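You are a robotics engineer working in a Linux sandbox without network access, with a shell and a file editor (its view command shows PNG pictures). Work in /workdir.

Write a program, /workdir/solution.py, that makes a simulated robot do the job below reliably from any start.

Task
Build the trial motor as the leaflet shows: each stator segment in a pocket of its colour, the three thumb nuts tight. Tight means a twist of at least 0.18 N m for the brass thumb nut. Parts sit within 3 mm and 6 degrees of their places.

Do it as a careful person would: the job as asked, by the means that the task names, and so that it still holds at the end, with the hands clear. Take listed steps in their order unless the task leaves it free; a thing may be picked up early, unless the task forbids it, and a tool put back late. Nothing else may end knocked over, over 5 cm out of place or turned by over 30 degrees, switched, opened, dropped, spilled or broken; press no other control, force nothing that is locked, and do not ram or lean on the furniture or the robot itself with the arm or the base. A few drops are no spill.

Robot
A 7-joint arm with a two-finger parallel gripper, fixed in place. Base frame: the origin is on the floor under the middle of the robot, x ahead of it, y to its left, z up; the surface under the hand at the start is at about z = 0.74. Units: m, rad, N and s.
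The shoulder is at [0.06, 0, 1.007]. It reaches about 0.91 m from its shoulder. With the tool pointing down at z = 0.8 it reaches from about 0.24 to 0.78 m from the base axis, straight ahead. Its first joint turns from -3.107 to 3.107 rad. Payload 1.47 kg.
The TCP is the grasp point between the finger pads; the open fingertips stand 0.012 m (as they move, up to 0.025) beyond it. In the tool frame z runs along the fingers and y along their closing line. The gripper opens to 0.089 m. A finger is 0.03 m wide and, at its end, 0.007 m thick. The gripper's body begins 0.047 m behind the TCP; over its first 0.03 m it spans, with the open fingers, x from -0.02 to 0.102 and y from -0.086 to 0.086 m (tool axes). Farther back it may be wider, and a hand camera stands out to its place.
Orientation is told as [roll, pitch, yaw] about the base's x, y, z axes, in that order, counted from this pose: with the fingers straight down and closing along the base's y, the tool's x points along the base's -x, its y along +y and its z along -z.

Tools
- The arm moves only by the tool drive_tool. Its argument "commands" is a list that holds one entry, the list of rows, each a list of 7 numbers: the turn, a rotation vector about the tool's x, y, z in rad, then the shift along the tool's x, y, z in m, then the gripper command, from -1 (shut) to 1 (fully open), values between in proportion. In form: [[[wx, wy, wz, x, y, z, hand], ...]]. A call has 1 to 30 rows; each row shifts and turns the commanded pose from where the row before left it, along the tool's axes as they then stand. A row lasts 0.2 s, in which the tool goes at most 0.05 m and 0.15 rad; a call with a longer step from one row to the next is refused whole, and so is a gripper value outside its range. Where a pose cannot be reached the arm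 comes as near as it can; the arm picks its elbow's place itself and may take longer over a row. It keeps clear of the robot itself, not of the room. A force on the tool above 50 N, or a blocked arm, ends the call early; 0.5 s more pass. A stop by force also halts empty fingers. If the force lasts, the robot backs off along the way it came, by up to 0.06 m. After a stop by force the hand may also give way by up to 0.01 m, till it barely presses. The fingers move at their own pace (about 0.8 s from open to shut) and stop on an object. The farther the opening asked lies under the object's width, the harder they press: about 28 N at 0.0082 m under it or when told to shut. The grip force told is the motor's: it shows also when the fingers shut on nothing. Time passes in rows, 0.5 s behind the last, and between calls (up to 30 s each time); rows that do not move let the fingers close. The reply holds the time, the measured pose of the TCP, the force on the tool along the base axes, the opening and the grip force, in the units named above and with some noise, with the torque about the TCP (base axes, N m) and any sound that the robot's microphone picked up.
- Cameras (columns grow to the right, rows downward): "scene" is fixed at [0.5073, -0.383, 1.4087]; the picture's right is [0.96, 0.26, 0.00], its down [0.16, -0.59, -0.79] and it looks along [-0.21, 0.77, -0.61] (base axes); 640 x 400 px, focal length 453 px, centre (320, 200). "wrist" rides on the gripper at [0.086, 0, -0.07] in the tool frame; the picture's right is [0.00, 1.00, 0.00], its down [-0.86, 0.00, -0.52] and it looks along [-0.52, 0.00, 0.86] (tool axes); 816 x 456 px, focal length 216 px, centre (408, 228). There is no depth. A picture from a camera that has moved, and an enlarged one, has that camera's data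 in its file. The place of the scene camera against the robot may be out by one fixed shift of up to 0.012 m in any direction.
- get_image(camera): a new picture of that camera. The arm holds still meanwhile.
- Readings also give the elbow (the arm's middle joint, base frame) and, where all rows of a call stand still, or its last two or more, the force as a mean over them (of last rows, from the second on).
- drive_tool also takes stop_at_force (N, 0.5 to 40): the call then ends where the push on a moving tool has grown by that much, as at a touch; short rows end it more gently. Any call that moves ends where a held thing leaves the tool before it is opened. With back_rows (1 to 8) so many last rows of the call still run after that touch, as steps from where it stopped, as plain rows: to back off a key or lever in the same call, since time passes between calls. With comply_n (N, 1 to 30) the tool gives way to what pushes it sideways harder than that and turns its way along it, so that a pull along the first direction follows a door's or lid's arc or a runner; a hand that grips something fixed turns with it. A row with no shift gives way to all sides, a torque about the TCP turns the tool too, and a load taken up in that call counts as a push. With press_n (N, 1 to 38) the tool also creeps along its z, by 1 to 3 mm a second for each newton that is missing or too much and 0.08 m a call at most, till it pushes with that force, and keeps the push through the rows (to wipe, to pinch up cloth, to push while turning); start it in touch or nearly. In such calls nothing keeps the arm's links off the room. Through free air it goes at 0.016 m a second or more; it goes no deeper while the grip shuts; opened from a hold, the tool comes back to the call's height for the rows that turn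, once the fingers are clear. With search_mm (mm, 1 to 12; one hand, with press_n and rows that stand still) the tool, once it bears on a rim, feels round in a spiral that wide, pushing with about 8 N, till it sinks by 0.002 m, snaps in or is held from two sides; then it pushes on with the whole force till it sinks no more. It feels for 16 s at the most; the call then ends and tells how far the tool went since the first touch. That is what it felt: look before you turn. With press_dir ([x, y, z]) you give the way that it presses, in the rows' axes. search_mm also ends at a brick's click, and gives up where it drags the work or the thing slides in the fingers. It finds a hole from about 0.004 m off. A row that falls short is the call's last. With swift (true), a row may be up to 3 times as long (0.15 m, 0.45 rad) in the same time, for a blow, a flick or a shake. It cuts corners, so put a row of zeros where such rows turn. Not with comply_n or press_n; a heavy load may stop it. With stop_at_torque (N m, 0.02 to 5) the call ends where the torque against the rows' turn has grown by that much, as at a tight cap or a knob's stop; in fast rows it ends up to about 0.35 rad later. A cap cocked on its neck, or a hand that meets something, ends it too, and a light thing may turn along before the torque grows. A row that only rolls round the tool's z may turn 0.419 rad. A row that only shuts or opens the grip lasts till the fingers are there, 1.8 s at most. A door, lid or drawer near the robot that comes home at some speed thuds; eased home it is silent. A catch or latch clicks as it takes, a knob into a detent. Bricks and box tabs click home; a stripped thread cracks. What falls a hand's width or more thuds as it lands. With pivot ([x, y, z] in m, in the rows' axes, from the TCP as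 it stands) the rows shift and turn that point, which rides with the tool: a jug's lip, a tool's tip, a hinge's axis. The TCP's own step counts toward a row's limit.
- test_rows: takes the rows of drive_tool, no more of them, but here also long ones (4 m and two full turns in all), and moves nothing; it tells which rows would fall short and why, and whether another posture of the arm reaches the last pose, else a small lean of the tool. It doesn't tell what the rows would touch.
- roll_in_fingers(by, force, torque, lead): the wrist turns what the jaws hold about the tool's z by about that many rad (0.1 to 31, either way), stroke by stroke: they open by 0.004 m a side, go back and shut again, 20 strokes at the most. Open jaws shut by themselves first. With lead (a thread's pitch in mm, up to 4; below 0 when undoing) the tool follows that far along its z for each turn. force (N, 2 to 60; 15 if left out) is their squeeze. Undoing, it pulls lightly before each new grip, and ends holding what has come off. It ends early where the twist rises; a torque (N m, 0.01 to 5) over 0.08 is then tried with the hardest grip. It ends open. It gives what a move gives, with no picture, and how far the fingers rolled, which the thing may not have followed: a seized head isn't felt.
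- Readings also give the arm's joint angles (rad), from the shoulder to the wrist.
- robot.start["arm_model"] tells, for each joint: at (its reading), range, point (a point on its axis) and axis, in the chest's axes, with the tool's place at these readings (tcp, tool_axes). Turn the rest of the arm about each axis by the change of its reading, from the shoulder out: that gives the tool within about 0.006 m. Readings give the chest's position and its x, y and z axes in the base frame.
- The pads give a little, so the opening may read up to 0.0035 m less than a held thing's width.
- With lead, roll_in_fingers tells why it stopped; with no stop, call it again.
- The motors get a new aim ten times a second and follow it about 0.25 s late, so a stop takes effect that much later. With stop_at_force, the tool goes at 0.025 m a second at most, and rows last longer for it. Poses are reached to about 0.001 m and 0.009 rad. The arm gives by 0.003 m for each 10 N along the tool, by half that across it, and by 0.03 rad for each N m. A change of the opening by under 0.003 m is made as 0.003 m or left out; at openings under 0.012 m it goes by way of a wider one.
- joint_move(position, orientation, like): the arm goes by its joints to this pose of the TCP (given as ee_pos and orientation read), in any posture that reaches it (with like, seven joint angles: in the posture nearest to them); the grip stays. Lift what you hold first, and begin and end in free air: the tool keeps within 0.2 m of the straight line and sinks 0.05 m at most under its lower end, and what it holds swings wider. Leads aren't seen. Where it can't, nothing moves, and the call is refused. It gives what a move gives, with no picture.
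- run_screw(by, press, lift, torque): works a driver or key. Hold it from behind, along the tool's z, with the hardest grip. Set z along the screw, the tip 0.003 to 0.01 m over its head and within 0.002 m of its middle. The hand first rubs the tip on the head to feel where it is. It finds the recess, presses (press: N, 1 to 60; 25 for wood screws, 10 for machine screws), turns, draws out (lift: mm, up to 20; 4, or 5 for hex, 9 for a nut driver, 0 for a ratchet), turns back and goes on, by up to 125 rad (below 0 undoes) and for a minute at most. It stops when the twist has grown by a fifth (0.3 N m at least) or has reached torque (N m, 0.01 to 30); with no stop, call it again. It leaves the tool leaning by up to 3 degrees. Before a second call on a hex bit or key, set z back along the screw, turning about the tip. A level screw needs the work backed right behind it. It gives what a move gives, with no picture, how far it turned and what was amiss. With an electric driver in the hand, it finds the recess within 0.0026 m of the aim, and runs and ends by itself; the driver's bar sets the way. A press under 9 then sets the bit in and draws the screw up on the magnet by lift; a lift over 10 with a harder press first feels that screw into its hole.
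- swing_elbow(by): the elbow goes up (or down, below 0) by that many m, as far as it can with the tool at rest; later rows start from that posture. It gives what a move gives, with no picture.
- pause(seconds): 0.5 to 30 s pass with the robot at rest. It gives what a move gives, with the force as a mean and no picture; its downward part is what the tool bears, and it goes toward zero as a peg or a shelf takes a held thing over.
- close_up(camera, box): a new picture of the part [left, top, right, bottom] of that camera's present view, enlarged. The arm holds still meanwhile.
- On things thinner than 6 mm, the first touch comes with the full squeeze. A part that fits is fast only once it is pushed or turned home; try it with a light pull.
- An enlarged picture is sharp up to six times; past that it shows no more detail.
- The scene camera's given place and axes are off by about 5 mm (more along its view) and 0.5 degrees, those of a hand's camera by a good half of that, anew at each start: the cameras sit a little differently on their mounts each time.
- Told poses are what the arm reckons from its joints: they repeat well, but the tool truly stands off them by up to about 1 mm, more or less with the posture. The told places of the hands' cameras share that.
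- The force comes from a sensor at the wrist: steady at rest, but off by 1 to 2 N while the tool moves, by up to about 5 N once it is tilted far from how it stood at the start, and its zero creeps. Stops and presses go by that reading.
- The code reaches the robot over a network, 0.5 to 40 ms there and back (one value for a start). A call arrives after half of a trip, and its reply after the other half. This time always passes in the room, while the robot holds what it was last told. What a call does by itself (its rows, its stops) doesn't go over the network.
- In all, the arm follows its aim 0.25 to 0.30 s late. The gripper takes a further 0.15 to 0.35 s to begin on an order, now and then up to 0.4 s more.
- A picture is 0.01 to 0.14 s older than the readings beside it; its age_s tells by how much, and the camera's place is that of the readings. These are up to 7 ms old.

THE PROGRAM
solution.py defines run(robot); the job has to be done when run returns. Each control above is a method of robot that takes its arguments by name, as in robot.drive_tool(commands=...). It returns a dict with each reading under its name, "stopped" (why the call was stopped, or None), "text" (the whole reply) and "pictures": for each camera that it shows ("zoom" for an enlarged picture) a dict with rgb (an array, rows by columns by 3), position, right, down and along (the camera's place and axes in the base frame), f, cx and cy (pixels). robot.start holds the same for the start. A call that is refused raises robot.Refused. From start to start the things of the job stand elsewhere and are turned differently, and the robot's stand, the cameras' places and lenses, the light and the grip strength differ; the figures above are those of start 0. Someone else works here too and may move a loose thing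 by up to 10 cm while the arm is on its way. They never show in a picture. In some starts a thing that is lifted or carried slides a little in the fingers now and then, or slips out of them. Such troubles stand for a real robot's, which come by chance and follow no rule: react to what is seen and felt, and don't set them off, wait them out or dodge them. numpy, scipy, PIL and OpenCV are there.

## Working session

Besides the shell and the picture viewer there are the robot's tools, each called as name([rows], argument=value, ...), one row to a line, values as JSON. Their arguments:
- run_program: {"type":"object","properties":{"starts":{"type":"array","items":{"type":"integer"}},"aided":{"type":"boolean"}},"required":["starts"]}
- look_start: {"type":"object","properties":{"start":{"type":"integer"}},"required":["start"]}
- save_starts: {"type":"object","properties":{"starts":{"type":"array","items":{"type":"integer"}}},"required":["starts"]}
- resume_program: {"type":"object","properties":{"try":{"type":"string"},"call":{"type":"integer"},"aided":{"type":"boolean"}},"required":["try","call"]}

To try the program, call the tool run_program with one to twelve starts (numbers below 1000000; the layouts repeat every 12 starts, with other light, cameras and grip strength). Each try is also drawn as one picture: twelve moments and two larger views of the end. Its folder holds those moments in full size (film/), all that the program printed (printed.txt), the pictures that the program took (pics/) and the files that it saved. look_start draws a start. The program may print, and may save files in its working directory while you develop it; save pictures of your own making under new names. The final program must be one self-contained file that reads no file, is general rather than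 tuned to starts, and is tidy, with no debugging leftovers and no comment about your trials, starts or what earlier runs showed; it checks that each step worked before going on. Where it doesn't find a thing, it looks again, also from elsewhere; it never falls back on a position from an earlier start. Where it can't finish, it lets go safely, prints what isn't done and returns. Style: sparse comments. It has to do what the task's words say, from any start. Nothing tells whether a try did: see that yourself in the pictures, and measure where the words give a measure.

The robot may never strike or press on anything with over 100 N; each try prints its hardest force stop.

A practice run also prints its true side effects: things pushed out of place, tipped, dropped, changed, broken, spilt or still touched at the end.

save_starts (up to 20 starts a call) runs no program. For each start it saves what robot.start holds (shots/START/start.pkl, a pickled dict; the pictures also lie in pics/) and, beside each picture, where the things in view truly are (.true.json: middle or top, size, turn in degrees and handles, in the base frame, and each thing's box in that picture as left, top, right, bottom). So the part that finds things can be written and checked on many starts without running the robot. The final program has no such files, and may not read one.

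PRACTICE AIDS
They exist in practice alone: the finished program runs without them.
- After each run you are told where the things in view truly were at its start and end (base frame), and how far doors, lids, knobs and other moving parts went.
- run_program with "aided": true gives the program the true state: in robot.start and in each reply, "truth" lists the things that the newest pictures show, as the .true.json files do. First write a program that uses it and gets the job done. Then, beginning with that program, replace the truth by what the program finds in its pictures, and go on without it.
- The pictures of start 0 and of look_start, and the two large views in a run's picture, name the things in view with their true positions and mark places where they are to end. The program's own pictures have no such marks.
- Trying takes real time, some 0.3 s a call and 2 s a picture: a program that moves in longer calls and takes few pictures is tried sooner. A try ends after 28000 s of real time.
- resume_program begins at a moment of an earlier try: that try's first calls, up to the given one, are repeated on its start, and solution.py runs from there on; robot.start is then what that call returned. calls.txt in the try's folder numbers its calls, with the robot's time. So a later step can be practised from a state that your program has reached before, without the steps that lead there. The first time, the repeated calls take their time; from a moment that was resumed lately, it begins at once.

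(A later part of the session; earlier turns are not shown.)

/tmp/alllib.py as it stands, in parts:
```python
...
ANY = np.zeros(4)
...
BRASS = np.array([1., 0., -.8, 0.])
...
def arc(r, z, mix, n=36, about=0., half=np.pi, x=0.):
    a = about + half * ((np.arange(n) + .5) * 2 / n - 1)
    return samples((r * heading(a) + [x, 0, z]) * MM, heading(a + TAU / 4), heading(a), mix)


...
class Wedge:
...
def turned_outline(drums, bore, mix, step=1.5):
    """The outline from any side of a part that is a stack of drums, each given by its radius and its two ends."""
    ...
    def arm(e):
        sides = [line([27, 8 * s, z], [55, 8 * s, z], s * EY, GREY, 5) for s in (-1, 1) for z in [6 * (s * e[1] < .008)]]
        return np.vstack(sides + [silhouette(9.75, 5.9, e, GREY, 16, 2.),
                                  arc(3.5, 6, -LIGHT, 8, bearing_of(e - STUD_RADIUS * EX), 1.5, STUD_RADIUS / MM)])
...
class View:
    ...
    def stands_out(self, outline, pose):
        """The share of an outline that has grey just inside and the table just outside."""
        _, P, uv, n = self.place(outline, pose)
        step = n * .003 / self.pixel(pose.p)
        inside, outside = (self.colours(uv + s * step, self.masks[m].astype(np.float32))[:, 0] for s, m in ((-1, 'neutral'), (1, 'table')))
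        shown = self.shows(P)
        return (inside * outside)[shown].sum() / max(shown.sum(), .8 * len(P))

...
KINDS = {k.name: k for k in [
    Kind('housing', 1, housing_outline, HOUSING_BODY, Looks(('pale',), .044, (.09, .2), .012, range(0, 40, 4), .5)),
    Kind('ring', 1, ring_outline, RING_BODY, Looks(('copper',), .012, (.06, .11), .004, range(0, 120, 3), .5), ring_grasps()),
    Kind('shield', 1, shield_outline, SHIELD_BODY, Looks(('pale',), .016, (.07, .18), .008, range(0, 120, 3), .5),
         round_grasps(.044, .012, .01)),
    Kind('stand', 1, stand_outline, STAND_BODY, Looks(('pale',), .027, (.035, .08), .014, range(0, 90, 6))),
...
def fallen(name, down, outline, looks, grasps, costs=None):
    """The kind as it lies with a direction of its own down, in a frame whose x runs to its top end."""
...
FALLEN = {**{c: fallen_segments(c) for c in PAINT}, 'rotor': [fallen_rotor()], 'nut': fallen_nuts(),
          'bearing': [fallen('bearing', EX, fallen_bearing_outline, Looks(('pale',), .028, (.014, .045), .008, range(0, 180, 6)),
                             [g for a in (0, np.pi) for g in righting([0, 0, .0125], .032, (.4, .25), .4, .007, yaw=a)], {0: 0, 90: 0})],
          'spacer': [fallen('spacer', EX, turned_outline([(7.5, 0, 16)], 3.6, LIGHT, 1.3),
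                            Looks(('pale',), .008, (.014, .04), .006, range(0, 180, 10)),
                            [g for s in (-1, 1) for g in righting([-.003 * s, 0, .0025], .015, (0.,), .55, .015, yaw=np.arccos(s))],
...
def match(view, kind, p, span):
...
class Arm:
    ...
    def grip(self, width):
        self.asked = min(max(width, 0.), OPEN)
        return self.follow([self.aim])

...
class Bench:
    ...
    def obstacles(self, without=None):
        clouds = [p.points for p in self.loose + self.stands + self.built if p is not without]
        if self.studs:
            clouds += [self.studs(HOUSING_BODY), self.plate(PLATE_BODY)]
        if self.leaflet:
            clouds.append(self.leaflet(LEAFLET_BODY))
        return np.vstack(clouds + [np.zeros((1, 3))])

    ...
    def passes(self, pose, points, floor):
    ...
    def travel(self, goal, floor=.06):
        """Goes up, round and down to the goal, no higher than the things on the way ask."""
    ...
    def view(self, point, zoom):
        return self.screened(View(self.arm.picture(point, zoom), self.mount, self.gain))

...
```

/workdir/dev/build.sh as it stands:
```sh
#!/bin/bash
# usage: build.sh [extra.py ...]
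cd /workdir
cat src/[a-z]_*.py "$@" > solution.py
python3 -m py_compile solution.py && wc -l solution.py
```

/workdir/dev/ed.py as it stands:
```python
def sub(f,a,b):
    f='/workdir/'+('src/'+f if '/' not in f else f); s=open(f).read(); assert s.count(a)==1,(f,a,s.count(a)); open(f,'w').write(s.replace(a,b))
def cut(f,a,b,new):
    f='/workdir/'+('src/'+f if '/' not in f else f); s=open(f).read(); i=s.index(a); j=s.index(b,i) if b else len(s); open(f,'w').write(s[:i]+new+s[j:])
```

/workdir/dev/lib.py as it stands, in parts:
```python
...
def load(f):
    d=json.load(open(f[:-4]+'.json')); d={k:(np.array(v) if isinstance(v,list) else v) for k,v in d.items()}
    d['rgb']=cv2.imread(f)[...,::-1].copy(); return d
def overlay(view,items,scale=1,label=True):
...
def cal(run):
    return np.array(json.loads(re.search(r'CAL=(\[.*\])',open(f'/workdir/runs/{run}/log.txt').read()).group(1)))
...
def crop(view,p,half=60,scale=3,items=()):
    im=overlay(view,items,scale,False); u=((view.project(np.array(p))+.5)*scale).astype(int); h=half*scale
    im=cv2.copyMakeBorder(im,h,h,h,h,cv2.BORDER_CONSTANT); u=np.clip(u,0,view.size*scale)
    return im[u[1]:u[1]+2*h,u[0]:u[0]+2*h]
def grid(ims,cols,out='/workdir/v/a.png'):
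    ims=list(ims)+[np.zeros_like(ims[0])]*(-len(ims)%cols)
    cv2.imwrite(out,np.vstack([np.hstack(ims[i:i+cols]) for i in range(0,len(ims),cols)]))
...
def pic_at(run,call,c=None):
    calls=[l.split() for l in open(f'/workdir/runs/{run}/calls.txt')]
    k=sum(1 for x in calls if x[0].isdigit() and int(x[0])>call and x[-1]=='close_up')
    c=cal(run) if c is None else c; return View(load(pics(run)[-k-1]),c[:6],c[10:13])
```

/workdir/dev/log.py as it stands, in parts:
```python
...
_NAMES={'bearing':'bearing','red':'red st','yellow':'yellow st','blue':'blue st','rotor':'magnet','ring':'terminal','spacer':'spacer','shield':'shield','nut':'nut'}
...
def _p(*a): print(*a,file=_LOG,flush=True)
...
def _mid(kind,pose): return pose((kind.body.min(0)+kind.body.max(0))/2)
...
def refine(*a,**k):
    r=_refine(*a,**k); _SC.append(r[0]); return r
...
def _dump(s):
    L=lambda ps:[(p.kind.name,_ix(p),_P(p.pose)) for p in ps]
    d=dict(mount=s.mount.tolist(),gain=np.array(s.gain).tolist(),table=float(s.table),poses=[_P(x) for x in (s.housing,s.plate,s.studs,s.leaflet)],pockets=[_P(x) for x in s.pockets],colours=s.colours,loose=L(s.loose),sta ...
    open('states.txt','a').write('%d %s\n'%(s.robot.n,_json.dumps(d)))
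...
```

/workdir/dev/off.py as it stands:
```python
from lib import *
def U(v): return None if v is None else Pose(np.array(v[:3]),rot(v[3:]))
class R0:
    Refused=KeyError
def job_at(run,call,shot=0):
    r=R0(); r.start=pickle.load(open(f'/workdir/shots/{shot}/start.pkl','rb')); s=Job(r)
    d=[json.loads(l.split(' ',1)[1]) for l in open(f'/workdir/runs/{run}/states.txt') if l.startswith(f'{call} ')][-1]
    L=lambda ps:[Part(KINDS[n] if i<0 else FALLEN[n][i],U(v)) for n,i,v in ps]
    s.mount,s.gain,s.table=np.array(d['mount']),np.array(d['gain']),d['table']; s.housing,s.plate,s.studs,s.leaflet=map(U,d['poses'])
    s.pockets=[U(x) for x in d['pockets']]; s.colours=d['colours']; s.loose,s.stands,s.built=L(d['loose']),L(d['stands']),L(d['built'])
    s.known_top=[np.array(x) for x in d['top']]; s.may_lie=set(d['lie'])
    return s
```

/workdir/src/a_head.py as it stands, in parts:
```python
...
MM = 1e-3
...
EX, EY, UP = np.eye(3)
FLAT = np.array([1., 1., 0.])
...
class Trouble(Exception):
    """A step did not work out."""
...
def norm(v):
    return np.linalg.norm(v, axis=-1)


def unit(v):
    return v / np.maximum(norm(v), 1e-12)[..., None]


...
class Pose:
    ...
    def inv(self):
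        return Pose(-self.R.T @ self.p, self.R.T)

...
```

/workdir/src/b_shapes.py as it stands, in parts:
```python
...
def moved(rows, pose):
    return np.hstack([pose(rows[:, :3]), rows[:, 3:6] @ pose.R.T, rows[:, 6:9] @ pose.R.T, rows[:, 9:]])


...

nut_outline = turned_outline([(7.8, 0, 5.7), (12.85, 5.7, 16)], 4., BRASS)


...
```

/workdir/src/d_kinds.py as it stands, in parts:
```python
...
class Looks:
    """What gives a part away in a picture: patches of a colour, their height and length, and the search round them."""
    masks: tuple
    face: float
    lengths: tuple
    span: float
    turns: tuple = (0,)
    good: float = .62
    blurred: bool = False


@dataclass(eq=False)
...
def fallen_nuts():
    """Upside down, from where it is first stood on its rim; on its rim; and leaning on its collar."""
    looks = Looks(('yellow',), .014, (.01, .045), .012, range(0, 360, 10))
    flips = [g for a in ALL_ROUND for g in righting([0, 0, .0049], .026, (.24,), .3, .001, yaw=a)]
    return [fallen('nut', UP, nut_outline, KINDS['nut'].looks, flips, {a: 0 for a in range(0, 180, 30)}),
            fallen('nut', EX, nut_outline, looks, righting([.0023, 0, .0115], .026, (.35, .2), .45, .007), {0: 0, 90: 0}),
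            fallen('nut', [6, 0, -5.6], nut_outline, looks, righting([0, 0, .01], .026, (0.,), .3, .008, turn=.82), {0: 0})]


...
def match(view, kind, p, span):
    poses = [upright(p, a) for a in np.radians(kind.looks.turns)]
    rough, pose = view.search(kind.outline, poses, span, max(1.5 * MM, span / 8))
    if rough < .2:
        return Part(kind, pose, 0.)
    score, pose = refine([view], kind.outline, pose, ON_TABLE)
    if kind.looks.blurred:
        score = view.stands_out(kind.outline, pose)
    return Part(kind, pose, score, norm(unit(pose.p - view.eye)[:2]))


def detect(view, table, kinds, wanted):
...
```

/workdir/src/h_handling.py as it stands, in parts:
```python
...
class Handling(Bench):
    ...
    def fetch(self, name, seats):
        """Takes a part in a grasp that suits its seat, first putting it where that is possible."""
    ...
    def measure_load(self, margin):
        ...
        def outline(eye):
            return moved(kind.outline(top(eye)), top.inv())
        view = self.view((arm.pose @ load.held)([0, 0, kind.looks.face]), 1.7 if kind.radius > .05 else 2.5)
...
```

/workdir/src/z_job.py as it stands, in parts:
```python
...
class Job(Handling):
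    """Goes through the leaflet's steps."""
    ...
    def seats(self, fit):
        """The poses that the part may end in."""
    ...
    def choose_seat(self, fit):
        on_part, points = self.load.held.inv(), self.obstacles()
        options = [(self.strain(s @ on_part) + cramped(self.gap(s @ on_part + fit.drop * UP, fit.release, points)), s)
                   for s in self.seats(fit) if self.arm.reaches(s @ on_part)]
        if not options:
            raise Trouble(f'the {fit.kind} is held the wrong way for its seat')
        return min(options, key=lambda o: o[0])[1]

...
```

```bash
cd /workdir && cat > dev/drop.py <<'E'


# ---- dev: drops parts over the fixture
_RNG=[]; _DONE=set()
def _drop(s,fit,dist):
    s.fetch(fit.kind,s.seats(fit)); s.seat=s.choose_seat(fit); arm=s.arm
    goal=s.seat@s.load.held.inv()
    pose=goal+(unit((arm.pose.p-goal.p)*FLAT)*dist+(fit.entry-fit.home+.016)*UP)
    pts=s.obstacles()
    while not s.passes(pose,pts,.06): pose=pose+.004*UP
    s.travel(pose); w=s.load.grasp.width+(-.011 if s.load.grasp.inside else .012)
    s.load=None; arm.grip(w); s.robot.pause(seconds=1.); s.lost=arm.pose.p
    s.view(s.housing.p+.04*UP,1.2)
    c=[t for t in s.robot.truth if _NAMES[fit.kind] in t['name'] and norm(np.array(t['centre'])-pose.p)<.25 and all(b.kind.name!=fit.kind or norm(_mid(b.kind,b.pose)-t['centre'])>.006 for b in s.built)]
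    _p('#%d DROPPED %s dist %.0f'%(s.robot.n,fit.kind,dist*1e3),[('r%.0f z%.0f tilt%s'%(norm((t['centre']-s.housing.p)[:2])*1e3,(t['centre'][2]-s.table)*1e3,t['tilt'])) for t in c])
    raise Trouble('it was dropped')
_mp3=Job.mount_part
def _m3(s,fit):
    if not _RNG: _RNG.append(np.random.default_rng(int(abs(s.housing.p[0])*1e6)+SEED))
    k=len(s.built)
    if k not in _DONE:
        _DONE.add(k); u,d=_RNG[0].random(2)
        if u<CHANCE.get(fit.kind,CHANCE['*']):
            _dump(s); _p('#%d ---- drop %s'%(s.robot.n,fit.kind)); _drop(s,fit,.01+.08*d)
    return _mp3(s,fit)
Job.mount_part=_m3
E
echo "SEED=0; CHANCE={'*':.5}" > /tmp/p.py; dev/build.sh dev/log.py dev/drop.py /tmp/p.py
```

```text
1982 solution.py
```

run_program(starts=[16,3], aided=true)

```text
start 16: the program ran to its end; ended at 2096 s after 1104 calls; force stops 0; side effects: none; picture: runs/032_start16/film.png
truly, at the start (base frame, m): trial motor housing middle [0.484, 0.343, 0.794], turned -45.0 degrees; red stator segment middle [0.339, 0.413, 0.762], turned -72.0 degrees; yellow stator segment middle [0.213, 0.519, 0.762], turned -130.0 degrees; blue stator segment middle [0.324, 0.263, 0.762], turned -44.0 degrees; red stator segment middle [0.603, 0.466, 0.762], turned -136.0 degrees; yellow stator segment middle [0.193, 0.459, 0.762], turned -129.0 degrees; blue stator segment middle [0.103, 0.446, 0.762], turned 134.0 degrees; red stator segment middle [0.368, 0.565, 0.762], turned -141.0 degrees; yellow stator segment middle [0.489, 0.516, 0.762], turned 56.0 degrees; blue stator segment middle [0.324, 0.609, 0.762], turned 2.0 degrees; motor bearing middle [0.569, 0.418, 0.748], turned -106.0 degrees; motor bearing middle [0.386, 0.46, 0.748], turned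 59.0 degrees; magnet rotor middle [0.874, 0.324, 0.799], turned -164.0 degrees; terminal ring middle [0.542, 0.129, 0.749], turned -55.0 degrees; three-armed end shield middle [0.704, 0.262, 0.749], turned -62.0 degrees; white spacer middle [0.724, -0.041, 0.748], turned -99.0 degrees
truly, at the end (base frame, m): trial motor housing middle [0.484, 0.343, 0.794], turned -45.0 degrees; red stator segment middle [0.513, 0.371, 0.792], turned -45.0 degrees; yellow stator segment middle [0.517, 0.32, 0.792], turned -125.0 degrees; blue stator segment middle [0.524, 0.346, 0.792], turned -85.0 degrees; red stator segment middle [0.446, 0.353, 0.792], turned 75.0 degrees; blue stator segment middle [0.461, 0.376, 0.792], turned 35.0 degrees; motor bearing middle [0.485, 0.343, 0.852], turned -90.0 degrees; magnet rotor middle [0.484, 0.343, 0.819], turned -145.0 degrees; terminal ring middle [0.497, 0.339, 0.823], turned -45.0 degrees; three-armed end shield middle [0.497, 0.339, 0.843], turned -45.0 degrees; white spacer middle [0.512, 0.404, 0.826], turned -51.0 degrees; white spacer middle [0.523, 0.289, 0.827], turned 14.0 degrees; brass thumb nut middle [0.418, 0.337, 0.848], turned -166.0 degrees; brass thumb nut middle [0.631, 0.279, 0.748], turned 68.0 degrees; brass thumb nut middle [0.886, 0.164, 0.748], turned -112.0 degrees; leaflet middle [0.684, 0.637, 0.873], turned -52.0 degrees
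Trying again, as it was dropped.
Trying again, as it was dropped.
Trying again, as the red is not between the fingers.
Trying again, as it was dropped.
Trying again, as the fingers met something on the way to the red.
Trying again, as the red does not come up.
Trying again, as the red does not come up.
Trying again, as it was dropped.
Trying again, as it was dropped.
Trying again, as it was dropped.
Trying again, as the nut has slid in the fingers.
Trying again, as the nut has slid in the fingers.
Trying again, as the nut is not between the fingers.
Trying again, as the nut is not found in reach.
Trying again, as the nut is not found in reach.
Trying again, as the nut is not found in reach.
Trying again, as the nut is not found in reach.
Trying again, as the nut is not found in reach.
Trying again, as the nut is not found in reach.
Trying again, as the nut is not found in reach.
Trying again, as the nut is not found in reach.
Trying again, as the nut is not found in reach.
Trying again, as the nut is not found in reach.
Trying again, as the nut is not found in reach.
Trying again, as the nut is not found in reach.
Stopped, as the step with the nut keeps failing. Not done: nut, nut, the last check of the nuts.

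start 3: the program ran to its end; ended at 728 s after 361 calls; force stops 0; side effects: none; picture: runs/032_start3/film.png
truly, at the start (base frame, m): trial motor housing middle [0.343, 0.414, 0.794], turned -45.0 degrees; red stator segment middle [0.237, 0.575, 0.762], turned -95.0 degrees; yellow stator segment middle [0.164, 0.405, 0.762], turned 5.0 degrees; blue stator segment middle [0.303, 0.651, 0.762], turned -120.0 degrees; red stator segment middle [0.015, 0.536, 0.762], turned -1.0 degrees; yellow stator segment middle [0.161, 0.664, 0.762], turned -103.0 degrees; blue stator segment middle [0.101, 0.598, 0.762], turned 105.0 degrees; red stator segment middle [0.049, 0.678, 0.762], turned 76.0 degrees; yellow stator segment middle [0.422, 0.539, 0.762], turned 176.0 degrees; blue stator segment middle [0.196, 0.719, 0.762], turned -165.0 degrees; motor bearing middle [0.37, 0.571, 0.748], turned -39.0 degrees; motor bearing middle [0.223, 0.275, 0.748], turned 78.0 degrees; magnet rotor middle [0.542, 0.034, 0.799], turned -17.0 degrees; terminal ring middle [0.448, 0.214, 0.749], turned 51.0 degrees; three-armed end shield middle [0.542, 0.337, 0.749], turned -137.0 degrees; white spacer middle [0.601, 0.132, 0.748], turned 35.0 degrees
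truly, at the end (base frame, m): trial motor housing middle [0.343, 0.414, 0.794], turned -45.0 degrees; red stator segment middle [0.353, 0.374, 0.792], turned -165.0 degrees; yellow stator segment middle [0.347, 0.455, 0.792], turned -5.0 degrees; blue stator segment middle [0.303, 0.651, 0.762], turned -120.0 degrees; red stator segment middle [0.372, 0.443, 0.792], turned -45.0 degrees; yellow stator segment middle [0.346, 0.412, 0.793], turned -100.0 degrees; blue stator segment middle [0.101, 0.598, 0.762], turned 105.0 degrees; red stator segment middle [0.303, 0.424, 0.792], turned 75.0 degrees; yellow stator segment middle [0.305, 0.396, 0.792], turned 115.0 degrees; blue stator segment middle [0.196, 0.719, 0.762], turned -165.0 degrees; motor bearing middle [0.37, 0.571, 0.748], turned -39.0 degrees; magnet rotor middle [0.542, 0.034, 0.799], turned -17.0 degrees; terminal ring middle [0.448, 0.214, 0.749], turned 51.0 degrees; three-armed end shield middle [0.542, 0.337, 0.749], turned -137.0 degrees; white spacer middle [0.601, 0.132, 0.748], turned 35.0 degrees; white spacer middle [0.676, 0.135, 0.748], turned 10.0 degrees
Trying again, as it was dropped.
Trying again, as it was dropped.
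Trying again, as it was dropped.
Trying again, as the yellow is not found in reach.
Stopped, as no yellow part is found. Not done: yellow, blue, blue, blue, rotor, ring, spacer, spacer, spacer, shield, bearing, nut, nut, nut, the last check of the nuts.
```

```bash
cd /workdir; grep -h 'DROPPED\|find_stray\|RAISES' runs/032_start16/log.txt | cut -c1-170 | head -40; echo; awk '/DROPPED/{n++} n>=3' runs/032_start3/log.txt | cut -c1-170 | head -24; grep DROPPED runs/032_start3/log.txt
```

```text
#88 DROPPED red dist 22 ['r16 z53 tilt90', 'r171 z22 tilt0']
#100 t191 find_stray [471.9 356.8 760.1] size [70.3 61.6 30. ] true-est [ 0.5 -2.  17.9] yaw -50.0 tilt 90
#158 DROPPED red dist 26 ['r36 z59 tilt90']
#170 t323 find_stray [452.4 350.7 760.1] size [78.1 67.3 30. ] true-est [-2.9 -3.  23.9] yaw -68.0 tilt 90
#178 t339 take RAISES the red is not between the fingers [465.  381.  808.2] w81.5
#188 t360 find_stray [449.3 342.6 782.1] size [53.3 49.8 30. ] true-est [-0.8 -1.3  1.9] yaw -74.0 tilt 90
#266 DROPPED red dist 48 ['r24 z55 tilt92']
#286 t576 find_stray [458.5 356.7 740.1] size [70.1 86.5 30. ] true-est [ 3.8  7.1 39.9] yaw -64.0 tilt 92
#293 t587 take RAISES the fingers met something on the way to the red [463.4 362.5 796.5] w84.2
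#293 t587 approach RAISES the fingers met something on the way to the red [463.4 362.5 796.5] w84.2
#306 t614 find_stray [456.  359.3 750.1] size [86.5 76.8 30. ] true-est [ 5.1  2.1 30.9] yaw 117.0 tilt 68
#316 t634 take RAISES the red does not come up [436.2 330.3 844.3] w71.3
#330 t666 find_stray [457.2 360.1 752.1] size [72.4 77.9 30. ] true-est [-2.2  1.5 28.9] yaw 117.0 tilt 68
#337 t682 take RAISES the red does not come up [438.4 343.5 850.1] w81.2
#349 t706 find_stray [457.  360.  754.1] size [71.2 76.7 30. ] true-est [-2.5  1.8 26.9] yaw 117.0 tilt 68
#442 DROPPED yellow dist 65 ['r151 z15 tilt90']
#511 DROPPED blue dist 59 ['r136 z12 tilt90']
#817 DROPPED nut dist 75 []
#895 t1826 take RAISES the nut is not between the fingers [635.1 280.2 775.7] w41.9
#912 t1848 approach RAISES the nut is not found in reach [604.3 265.3 815.9] w41.9
#929 t1869 approach RAISES the nut is not found in reach [604.7 265.  815.5] w41.9
#946 t1891 approach RAISES the nut is not found in reach [605.  264.7 815.8] w41.9
#967 t1924 approach RAISES the nut is not found in reach [633.2 280.7 825.9] w41.9
#984 t1945 approach RAISES the nut is not found in reach [634.2 280.5 825.3] w41.9
#1001 t1965 approach RAISES the nut is not found in reach [633.3 280.5 826.2] w41.9
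#1018 t1987 approach RAISES the nut is not found in reach [632.9 280.2 825.8] w41.9
#1035 t2008 approach RAISES the nut is not found in reach [633.2 280.4 825.6] w41.9
#1052 t2029 approach RAISES the nut is not found in reach [633.4 280.7 826.1] w41.9
#1069 t2050 approach RAISES the nut is not found in reach [633.8 280.6 825.7] w41.9
#1086 t2071 approach RAISES the nut is not found in reach [633.8 280.  825.9] w41.9
#1103 t2093 approach RAISES the nut is not found in reach [633.  280.  825.3] w41.9

#203 DROPPED yellow dist 17 ['r4 z53 tilt90']
#205 t380 inspect yellow 0.13 high None true-est [-29.9  22.6   1.3] yaw -100.0 tilt 90
#207 t386 notice shi82(546,347) rin94(444,200) bea74(369,570) nut87(386,113) | 15
#210 t393 notice bea82(369,570) | 15
   joint_move #212 [ 1.1  0.1 -0.1  1.7  0.   1.3  1.7]
#217 t407 find_stray [347.6 416.5 777.7] size [75.3 94.  30. ] true-est [ -6.4 -10.    0.3] yaw -100.0 tilt 90
#217 ---- yellow
#233 t431 take_stock 12 shi83(546,348) rin100(444,200) rot93(541,32) blu92(195,717) blu77(101,596) blu63(304,650) bea94(369,569) nut75(676,47) nut/2/70(386,118) spa100(60
   joint_move #235 [-0.5 -0.1 -0.   2.   0.   1.3  1.6]
   joint_move #248 [ 1.2  0.1 -0.1  1.6  0.   1.4  1.6]
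#252 t473 take_stock 12 shi95(545,348) rin100(444,200) rot93(542,31) blu82(302,648) blu69(100,596) bea100(369,569) nut/2/64(677,48) nut/2/75(438,53) nut/2/71(387,111) spa
   joint_move #268 [ 0.1 -0.3 -0.2  2.1 -0.   1.3 -1.5]
#270 t517 take_stock 13 shi79(546,348) rin100(445,201) rot92(541,32) blu86(100,595) blu85(303,649) blu82(194,716) bea93(369,570) nut/2/65(386,114) nut66(436,54) nut66(676
#286 t552 take_stock 13 shi68(545,348) rin99(444,201) rot96(542,33) blu73(303,650) blu59(100,596) blu59(194,717) bea98(369,570) nut63(676,48) nut80(385,113) nut/2/76(436,
   joint_move #288 [ 1.7  0.1  0.1  1.7 -0.   1.3 -1.6]
   joint_move #303 [ 0.1 -0.1  0.   2.   0.   1.3  1.6]
#307 t597 take_stock 12 shi85(546,347) rin100(445,200) rot96(541,32) blu76(101,596) blu61(303,649) bea94(370,569) nut/2/73(676,46) nut67(436,54) nut65(386,113) spa98(530,
#323 t640 take_stock 12 shi97(545,348) rin100(444,200) rot92(542,32) blu79(303,650) blu76(100,596) bea100(370,569) nut/2/63(676,48) nut/2/74(438,53) nut69(386,114) spa100
   joint_move #327 [ 1.9 -0.3 -0.1  2.1 -0.   1.3 -1.6]
   joint_move #336 [ 0.7 -0.3 -0.1  2.1 -0.   1.3 -1.5]
#342 t686 take_stock 13 shi79(545,347) rin100(445,201) rot92(541,32) blu86(303,649) blu84(194,716) blu55(99,595) bea93(369,570) nut/2/67(386,113) nut/2/64(436,54) nut63(6
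   joint_move #343 [-0.3 -0.3 -0.1  2.1 -0.   1.3 -1.5]
   joint_move #357 [ 1.1  0.1  0.1  1.7 -0.   1.3 -1.6]
#361 t728 take_stock 13 shi83(545,348) rin100(445,201) rot95(542,33) blu92(195,717) blu76(303,650) blu57(100,596) bea98(369,570) nut66(676,48) nut/2/76(436,56) nut77(385,
#47 DROPPED bearing dist 75 []
#114 DROPPED red dist 55 ['r193 z22 tilt0', 'r142 z15 tilt90']
#203 DROPPED yellow dist 17 ['r4 z53 tilt90']
```

```bash
cd /workdir && awk '/DROPPED nut/{f=1} f' runs/032_start16/log.txt | grep -v '   roll' | cut -c1-170 | head -70
```

```text
#817 DROPPED nut dist 75 []
#820 t1706 notice nut82(537,209) | 2
#820 ---- nut
#822 t1710 notice  | 2
#824 t1713 notice nut91(536,208) | 2
#826 t1716 notice nut/0/67(536,209) | 2
#828 t1720 notice nut70(539,209) | 2
#830 t1723 notice nut64(540,210) | 2
#830 t1723 approach nut64(540,210) lean 0.00 tw 0.3 cost 0.0 open 42 suits 1 rights () 
#835 t1731 take w26.1 F[ 0.3  0.4 -0.1] q[ 0.3 -0.2  0.4]
#837 t1734 measure_load  0.45>0.45 d[ 0.4 -0.2  0. ] r[-0. -0. -0.] w26.1 
#842 t1740 foot 108.4 F[0.5 0.6 1. ]
#844 t1741 measure_load  0.50>0.50 d[-0.3 -0.   0.1] r[ 0. -0.  0.] w26.1 
#847 t1745 foot 108.4 F[0.1 0.  1.1]
#849 t1746 measure_load UNSEEN 0.43>0.43 d[0. 0. 0.] r[0. 0. 0.] w26.1 
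#857 t1762 put_down nut100(631,276) q[ 0.  -0.   1.6]
#858 ---- nut
#860 t1767 notice nut/0/63(629,279) | 2
#862 t1772 notice nut68(632,279) | 2
#864 t1774 notice nut64(633,279) | 2
#864 t1774 approach nut64(633,279) lean 0.00 tw 0.3 cost 0.0 open 42 suits 1 rights () 
#870 t1783 take w25.7 F[ 0.5  0.2 -0.1] q[ 0.2 -0.2  0.4]
#872 t1786 measure_load UNSEEN 0.33>0.33 d[0. 0. 0.] r[0. 0. 0.] w25.7 
#876 t1798 put_down nut100(631,276) q[ 0.  -0.   1.6]
#877 ---- nut
#879 t1803 notice nut/0/63(629,279) | 2
#881 t1808 notice nut71(632,280) | 2
#883 t1810 notice nut/0/70(630,279) | 2
#885 t1812 notice nut70(632,280) | 2
#887 t1814 notice nut/0/68(630,279) | 2
#889 t1817 notice nut70(632,280) | 2
#891 t1819 notice nut64(633,280) | 2
#891 t1819 approach nut64(633,280) lean 0.00 tw 0.1 cost 0.0 open 42 suits 1 rights () 
#895 t1826 take RAISES the nut is not between the fingers [635.1 280.2 775.7] w41.9
#896 ---- nut
#898 t1831 notice nut/0/68(630,279) | 2
#900 t1833 notice nut68(633,280) | 2
#902 t1836 notice nut/0/66(630,279) | 2
#904 t1838 notice nut68(633,280) | 2
#906 t1841 notice nut/0/68(631,279) | 2
#908 t1843 notice nut70(633,280) | 2
#910 t1846 notice nut/0/69(630,279) | 2
#912 t1848 notice nut70(633,280) | 2
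#912 t1848 approach RAISES the nut is not found in reach [604.3 265.3 815.9] w41.9
#913 ---- nut
#915 t1853 notice nut/0/70(630,278) | 2
#917 t1855 notice nut69(633,279) | 2
#919 t1858 notice nut/0/67(630,278) | 2
#921 t1860 notice nut69(633,280) | 2
#923 t1862 notice nut/0/73(631,279) | 2
#925 t1865 notice nut72(633,280) | 2
#927 t1867 notice nut/0/68(630,278) | 2
#929 t1869 notice nut70(633,280) | 2
#929 t1869 approach RAISES the nut is not found in reach [604.7 265.  815.5] w41.9
#930 ---- nut
#932 t1874 notice nut/0/66(631,279) | 2
#934 t1876 notice nut71(633,280) | 2
#936 t1879 notice nut/0/67(630,279) | 2
#938 t1881 notice nut68(633,280) | 2
#940 t1884 notice nut/0/69(631,279) | 2
#942 t1886 notice nut70(633,280) | 2
#944 t1889 notice nut/0/63(631,278) | 2
#946 t1891 notice nut69(633,280) | 2
#946 t1891 approach RAISES the nut is not found in reach [605.  264.7 815.8] w41.9
#947 ---- nut
#949 t1896 notice nut/0/67(631,279) | 2
#951 t1898 notice nut70(633,280) | 2
#953 t1900 notice  | 2
#955 t1905 notice nut90(630,280) | 2
   joint_move #957 [ 0.3  0.1  0.1  1.7 -0.   1.3 -1.6]
```

```bash
cd /workdir/dev && cat > t19.py <<'E'
from off import *
ims=[]
for run,n in (('032_start16',100),('032_start16',170),('032_start16',286),('032_start16',306),('032_start3',217)):
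    c=cal(run); v=pic_at(run,n,c); ims.append(overlay(v,[],1,False)[:,180:636])
run='032_start16'; c=cal(run)
for n in (826,828,830,955):
    v=pic_at(run,n,c); p=np.array([.5365,.209,.74]) if n<900 else np.array([.631,.279,.74])
    f=[match(v,k,p,.008) for k in (KINDS['nut'],FALLEN['nut'][0])]; print(n,[(x.score,x.pose.p) for x in f])
    ims.append(cv2.resize(crop(v,p+.008*UP,57,4,[f[1]]),(456,456)))
grid(ims,5)
E
python3 t19.py
```

```text
826 [(np.float64(0.6442307692307693), array([0.54, 0.21, 0.74])), (np.float64(0.6518987341772152), array([0.54, 0.21, 0.74]))]
828 [(np.float64(0.7087378640776699), array([0.54, 0.21, 0.74])), (np.float64(0.554140127388535), array([0.54, 0.21, 0.74]))]
830 [(np.float64(0.6346153846153846), array([0.54, 0.21, 0.74])), (np.float64(0.6375), array([0.54, 0.21, 0.74]))]
955 [(np.float64(0.8910891089108911), array([0.63, 0.28, 0.74])), (np.float64(0.7792207792207793), array([0.63, 0.28, 0.74]))]
```

View /workdir/v/a.png

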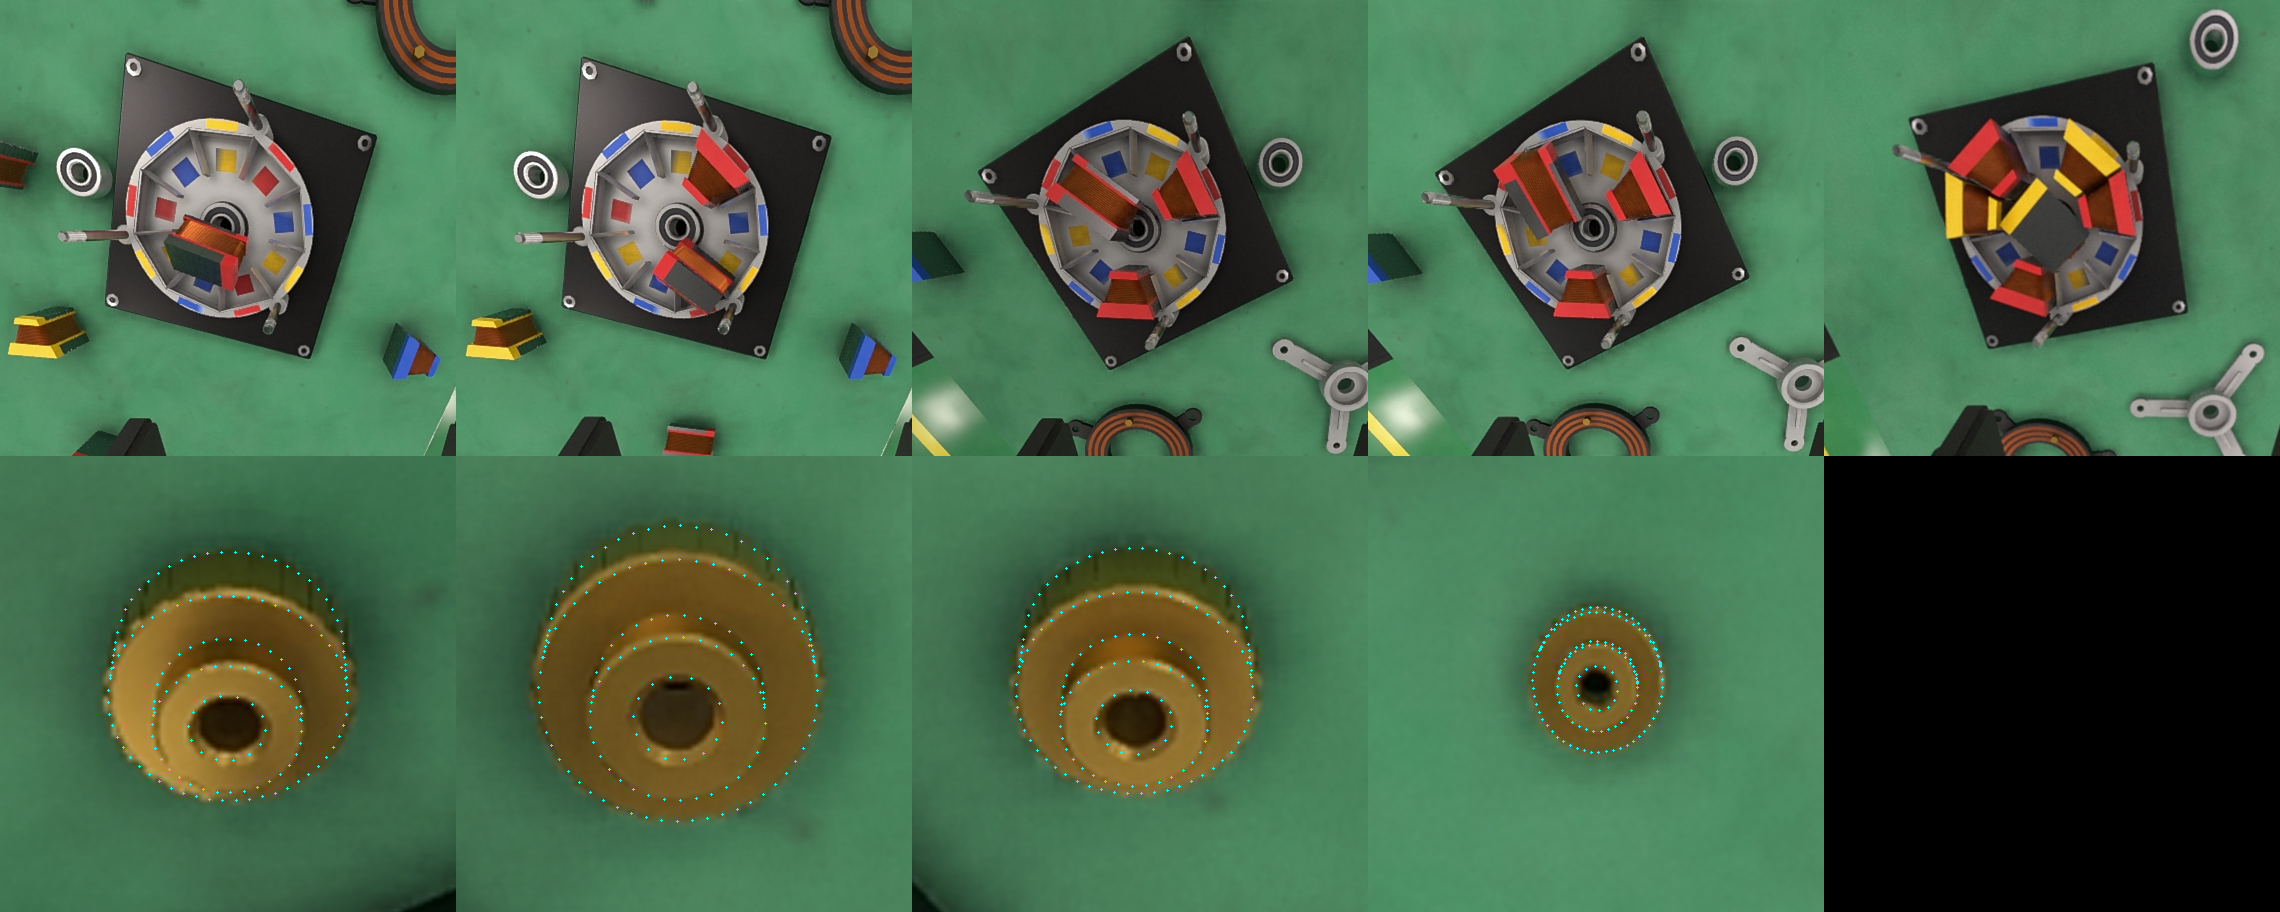

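```bash
cd /workdir/dev && cat > t20.py <<'E'
from off import *
# nut sightings from logs: inverted (known) and upright (known)
def sightings(run,lo=0,hi=9999):
    c=cal(run)
    for l in open(f'/workdir/runs/{run}/log.txt'):
        if ' notice ' in l and lo<=int(l.split()[0][1:])<=hi:
            for k,s,x,y in re.findall(r'nut(/\d/)?(\d+)\((-?\d+),(-?\d+)\)',l):
                yield pic_at(run,int(l.split()[0][1:]),c),np.array([int(x)*MM,int(y)*MM,c[8]]),k
INV=[(v,p) for v,p,k in sightings('032_start16',820,960) if p[0]<.7]
INV+=[(v,p) for v,p,k in sightings('031_start22',1131) if k=='/0/']
UPR=[(v,p) for run in ('031_start14','031_start21','031_start16','029_start11') for v,p,k in sightings(run) if not k]+[(v,p) for v,p,k in sightings('031_start22',1131) if not k]
if __name__=='__main__':
  print(len(INV),len(UPR))
  for body,collar,z,bore in [(12.85,7.8,5.7,4),(13.2,7.5,6,3.4),(13.3,7.5,6,3.3),(13.2,7.4,6.3,3.3),(13.3,7.6,6.3,3.5),(13.2,7.5,6.6,3.3)]:
    k=fallen('nut',UP,turned_outline([(collar,0,z),(body,z,16)],bore,BRASS),KINDS['nut'].looks,[])
    out=[]
    for S in (INV,UPR):
        r=[]
        for v,p in S:
            f=match(v,k,p,.008); t=refine([v],lambda e:arc(collar,16,ANY,30),f.pose,(.0005,.0005,.0003,.001,.001,.001),(.9,.7))[0]
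            r.append((f.score,t,match(v,KINDS['nut'],p,.008).score))
        r=np.array(r); out.append('mean %s min %s max %s'%(r.mean(0),r.min(0),r.max(0)))
    print(body,collar,z,bore,'\n  INV',out[0],'\n  UPR',out[1])
E
python3 t20.py
```

```text
47 61
12.85 7.8 5.7 4 
  INV mean [0.64 0.74 0.67] min [0.47 0.5  0.39] max [0.74 1.   0.91] 
  UPR mean [0.22 0.08 0.54] min [0.06 0.   0.18] max [0.49 0.57 0.79]
13.2 7.5 6 3.4 
  INV mean [0.79 0.75 0.67] min [0.55 0.5  0.39] max [1.   1.   0.91] 
  UPR mean [0.28 0.08 0.54] min [0.15 0.   0.18] max [0.53 0.57 0.79]
13.3 7.5 6 3.3 
  INV mean [0.76 0.75 0.67] min [0.57 0.5  0.39] max [0.97 1.   0.91] 
  UPR mean [0.3  0.08 0.54] min [0.05 0.   0.18] max [0.58 0.57 0.79]
13.2 7.4 6.3 3.3 
  INV mean [0.81 0.65 0.67] min [0.59 0.47 0.39] max [0.99 1.   0.91] 
  UPR mean [0.28 0.09 0.54] min [0.05 0.   0.18] max [0.56 0.63 0.79]
13.3 7.6 6.3 3.5 
  INV mean [0.8  0.76 0.67] min [0.59 0.4  0.39] max [0.97 1.   0.91] 
  UPR mean [0.29 0.09 0.54] min [0.05 0.   0.18] max [0.58 0.57 0.79]
13.2 7.5 6.6 3.3 
  INV mean [0.8  0.67 0.67] min [0.64 0.37 0.39] max [0.99 1.   0.91] 
  UPR mean [0.27 0.08 0.54] min [0.01 0.   0.18] max [0.58 0.47 0.79]
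```

```bash
cd /workdir/dev && cat > t21.py <<'E'
from t20 import *
K=KINDS['nut']
for body,z0,z1,bore in [(13.4,6,15.6,3.3),(12.85,5.7,16,4),(13.2,6,16,3.8),(13.4,6,16,4),(13.2,5.7,15.6,3.8)]:
    k=replace(K,outline=turned_outline([(7.8,0,z0),(body,z0,z1)],bore,BRASS))
    r=np.array([[match(v,k,p,.008).score,norm(v.eye-p)] for v,p in UPR]); print(body,z0,z1,bore,r[:,0].mean().round(2),r[r[:,1]<.2,0].mean().round(2),r[r[:,1]>.2,0].mean().round(2),r[:,0].min().round(2))
ims=[]
for v,p in UPR[::8][:8]:
    f=match(v,K,p,.008); ims.append(crop(v,p+.008*UP,57,4,[f])); print('%.2f'%f.score,(f.pose.p-p)*1e3,norm(v.eye-p))
grid(ims,4)
E
python3 t21.py
```

```text
13.4 6 15.6 3.3 0.87 0.9 0.82 0.44
12.85 5.7 16 4 0.54 0.52 0.59 0.18
13.2 6 16 3.8 0.75 0.77 0.72 0.41
13.4 6 16 4 0.7 0.71 0.66 0.33
13.2 5.7 15.6 3.8 0.77 0.79 0.73 0.39
0.74 [ 0.5  -0.08  0.01] 0.2907770534903195
0.69 [ 0.14 -0.23  0.  ] 0.29445418641963683
0.42 [-0.22  0.26  0.03] 0.1626631647616949
0.49 [ 0.85 -0.33  0.03] 0.1571709252894918
0.61 [0.45 0.73 0.03] 0.17428284078277728
0.60 [ 0.75  0.15 -0.04] 0.22060092971450748
0.54 [0.34 0.75 0.03] 0.17277186546668732
0.52 [0.26 0.26 0.01] 0.17306805772144207
```

View /workdir/v/a.png

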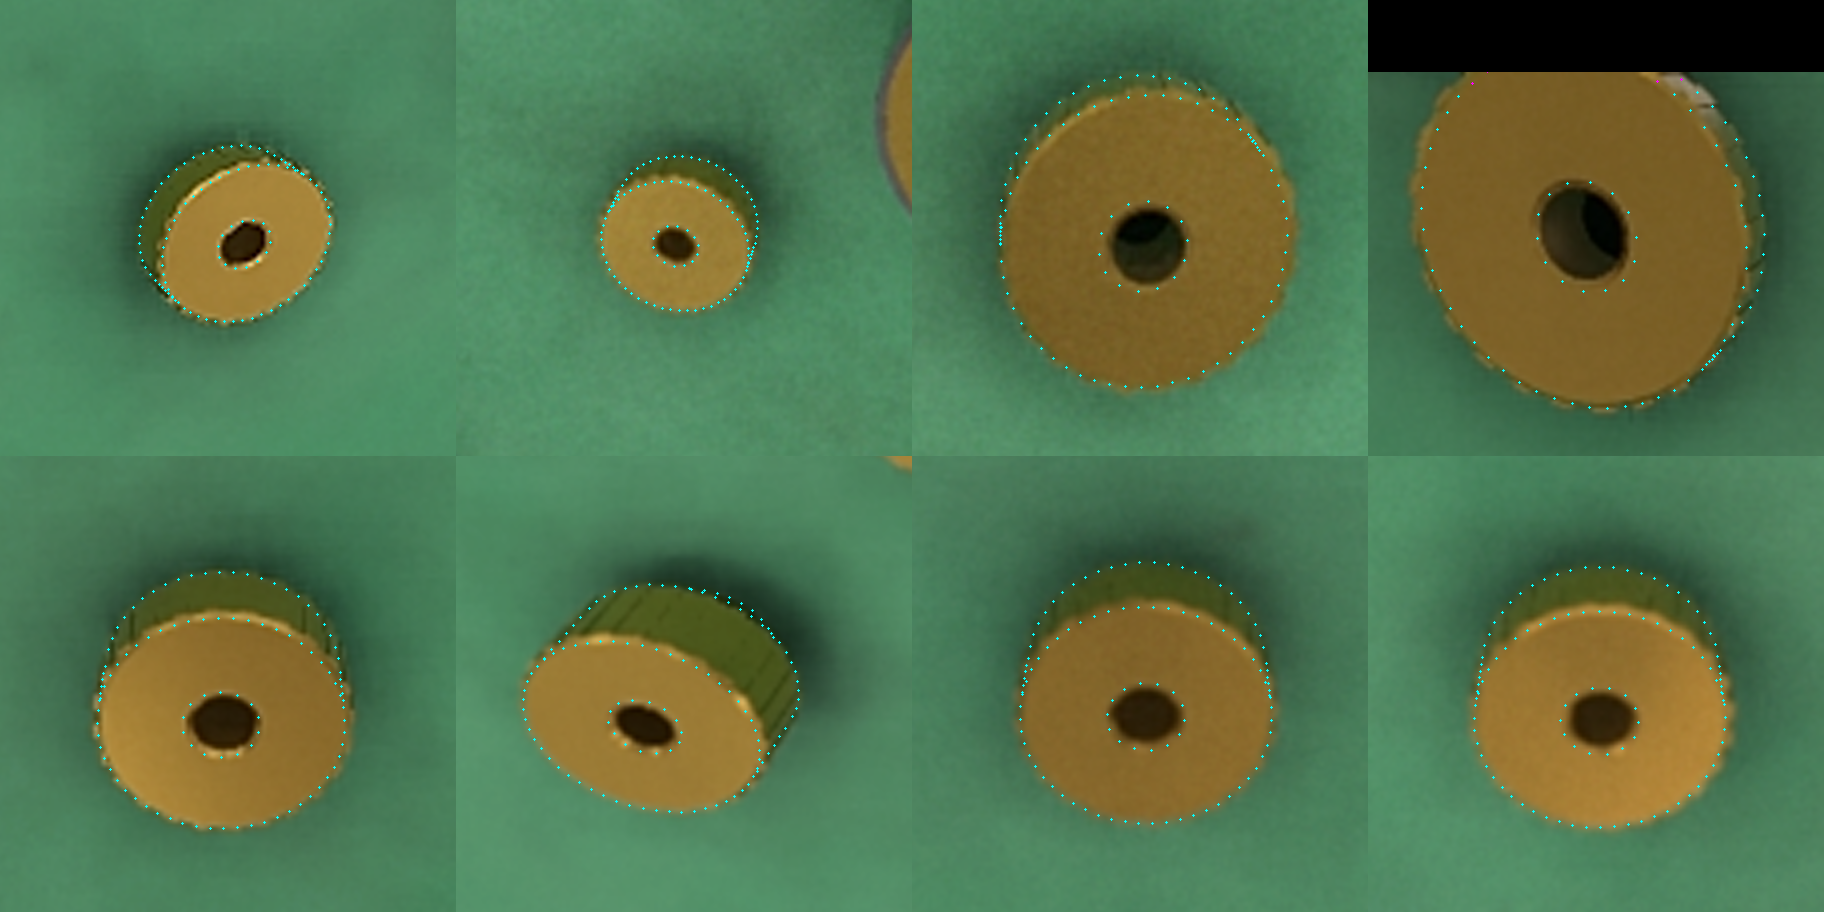

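```bash
cd /workdir/dev && cat > /tmp/e1.py <<'E'
from ed import *
sub('b_shapes.py',"nut_outline = turned_outline([(7.8, 0, 5.7), (12.85, 5.7, 16)], 4., BRASS)\n",
"""nut_outline = turned_outline([(7.6, 0, 6.1), (13.35, 6.1, 15.7)], 3.3, BRASS)
shaded_nut_outline = turned_outline([(7.6, 0, 5.7), (12.85, 5.7, 16)], 4., BRASS)
""")
sub('h_handling.py',"return moved(kind.outline(top(eye)), top.inv())","return moved((shaded_nut_outline if kind.name == 'nut' else kind.outline)(top(eye)), top.inv())")
sub('d_kinds.py',"    blurred: bool = False\n","    blurred: bool = False\n    token: np.ndarray = None\n")
sub('d_kinds.py','''    """What gives a part away in a picture: patches of a colour, their height and length, and the search round them."""''',
'''    """What gives a part away in a picture: patches of a colour, their height and length, and the search round them.
    A token is an edge that settles a doubt between this attitude and another."""''')
sub('d_kinds.py',"fallen('nut', UP, nut_outline, KINDS['nut'].looks, flips,","fallen('nut', UP, nut_outline, replace(KINDS['nut'].looks, good=.8, token=arc(7.55, 15.7, ANY, 30)), flips,")
sub('d_kinds.py',"        score = view.stands_out(kind.outline, pose)\n","""        score = view.stands_out(kind.outline, pose)
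    if kind.looks.token is not None:
        score *= 1.5 * (refine([view], lambda eye: kind.looks.token, pose, np.full(6, .0005), (.9, .7))[0] > .42)
""")
E
PYTHONPATH=. python3 /tmp/e1.py; cat > t21.py <<'E'
from t20 import *
for S in (INV,UPR):
    r=np.array([[match(v,k,p,.008).score for k in [KINDS['nut']]+FALLEN['nut']] for v,p in S]); print(r.mean(0),r.min(0),r.max(0),np.bincount(r.argmax(1)))
    print(r[r.argmax(1)!=(S is INV)])
E
python3 t21.py
```

```text
[0.35 1.21 0.31 0.32] [0.08 0.9  0.24 0.19] [0.96 1.47 0.45 0.51] [ 0 47]
[]
[0.87 0.02 0.33 0.44] [0.47 0.   0.23 0.13] [0.99 0.88 0.61 0.65] [60  1]
[[0.8  0.88 0.61 0.53]]
```

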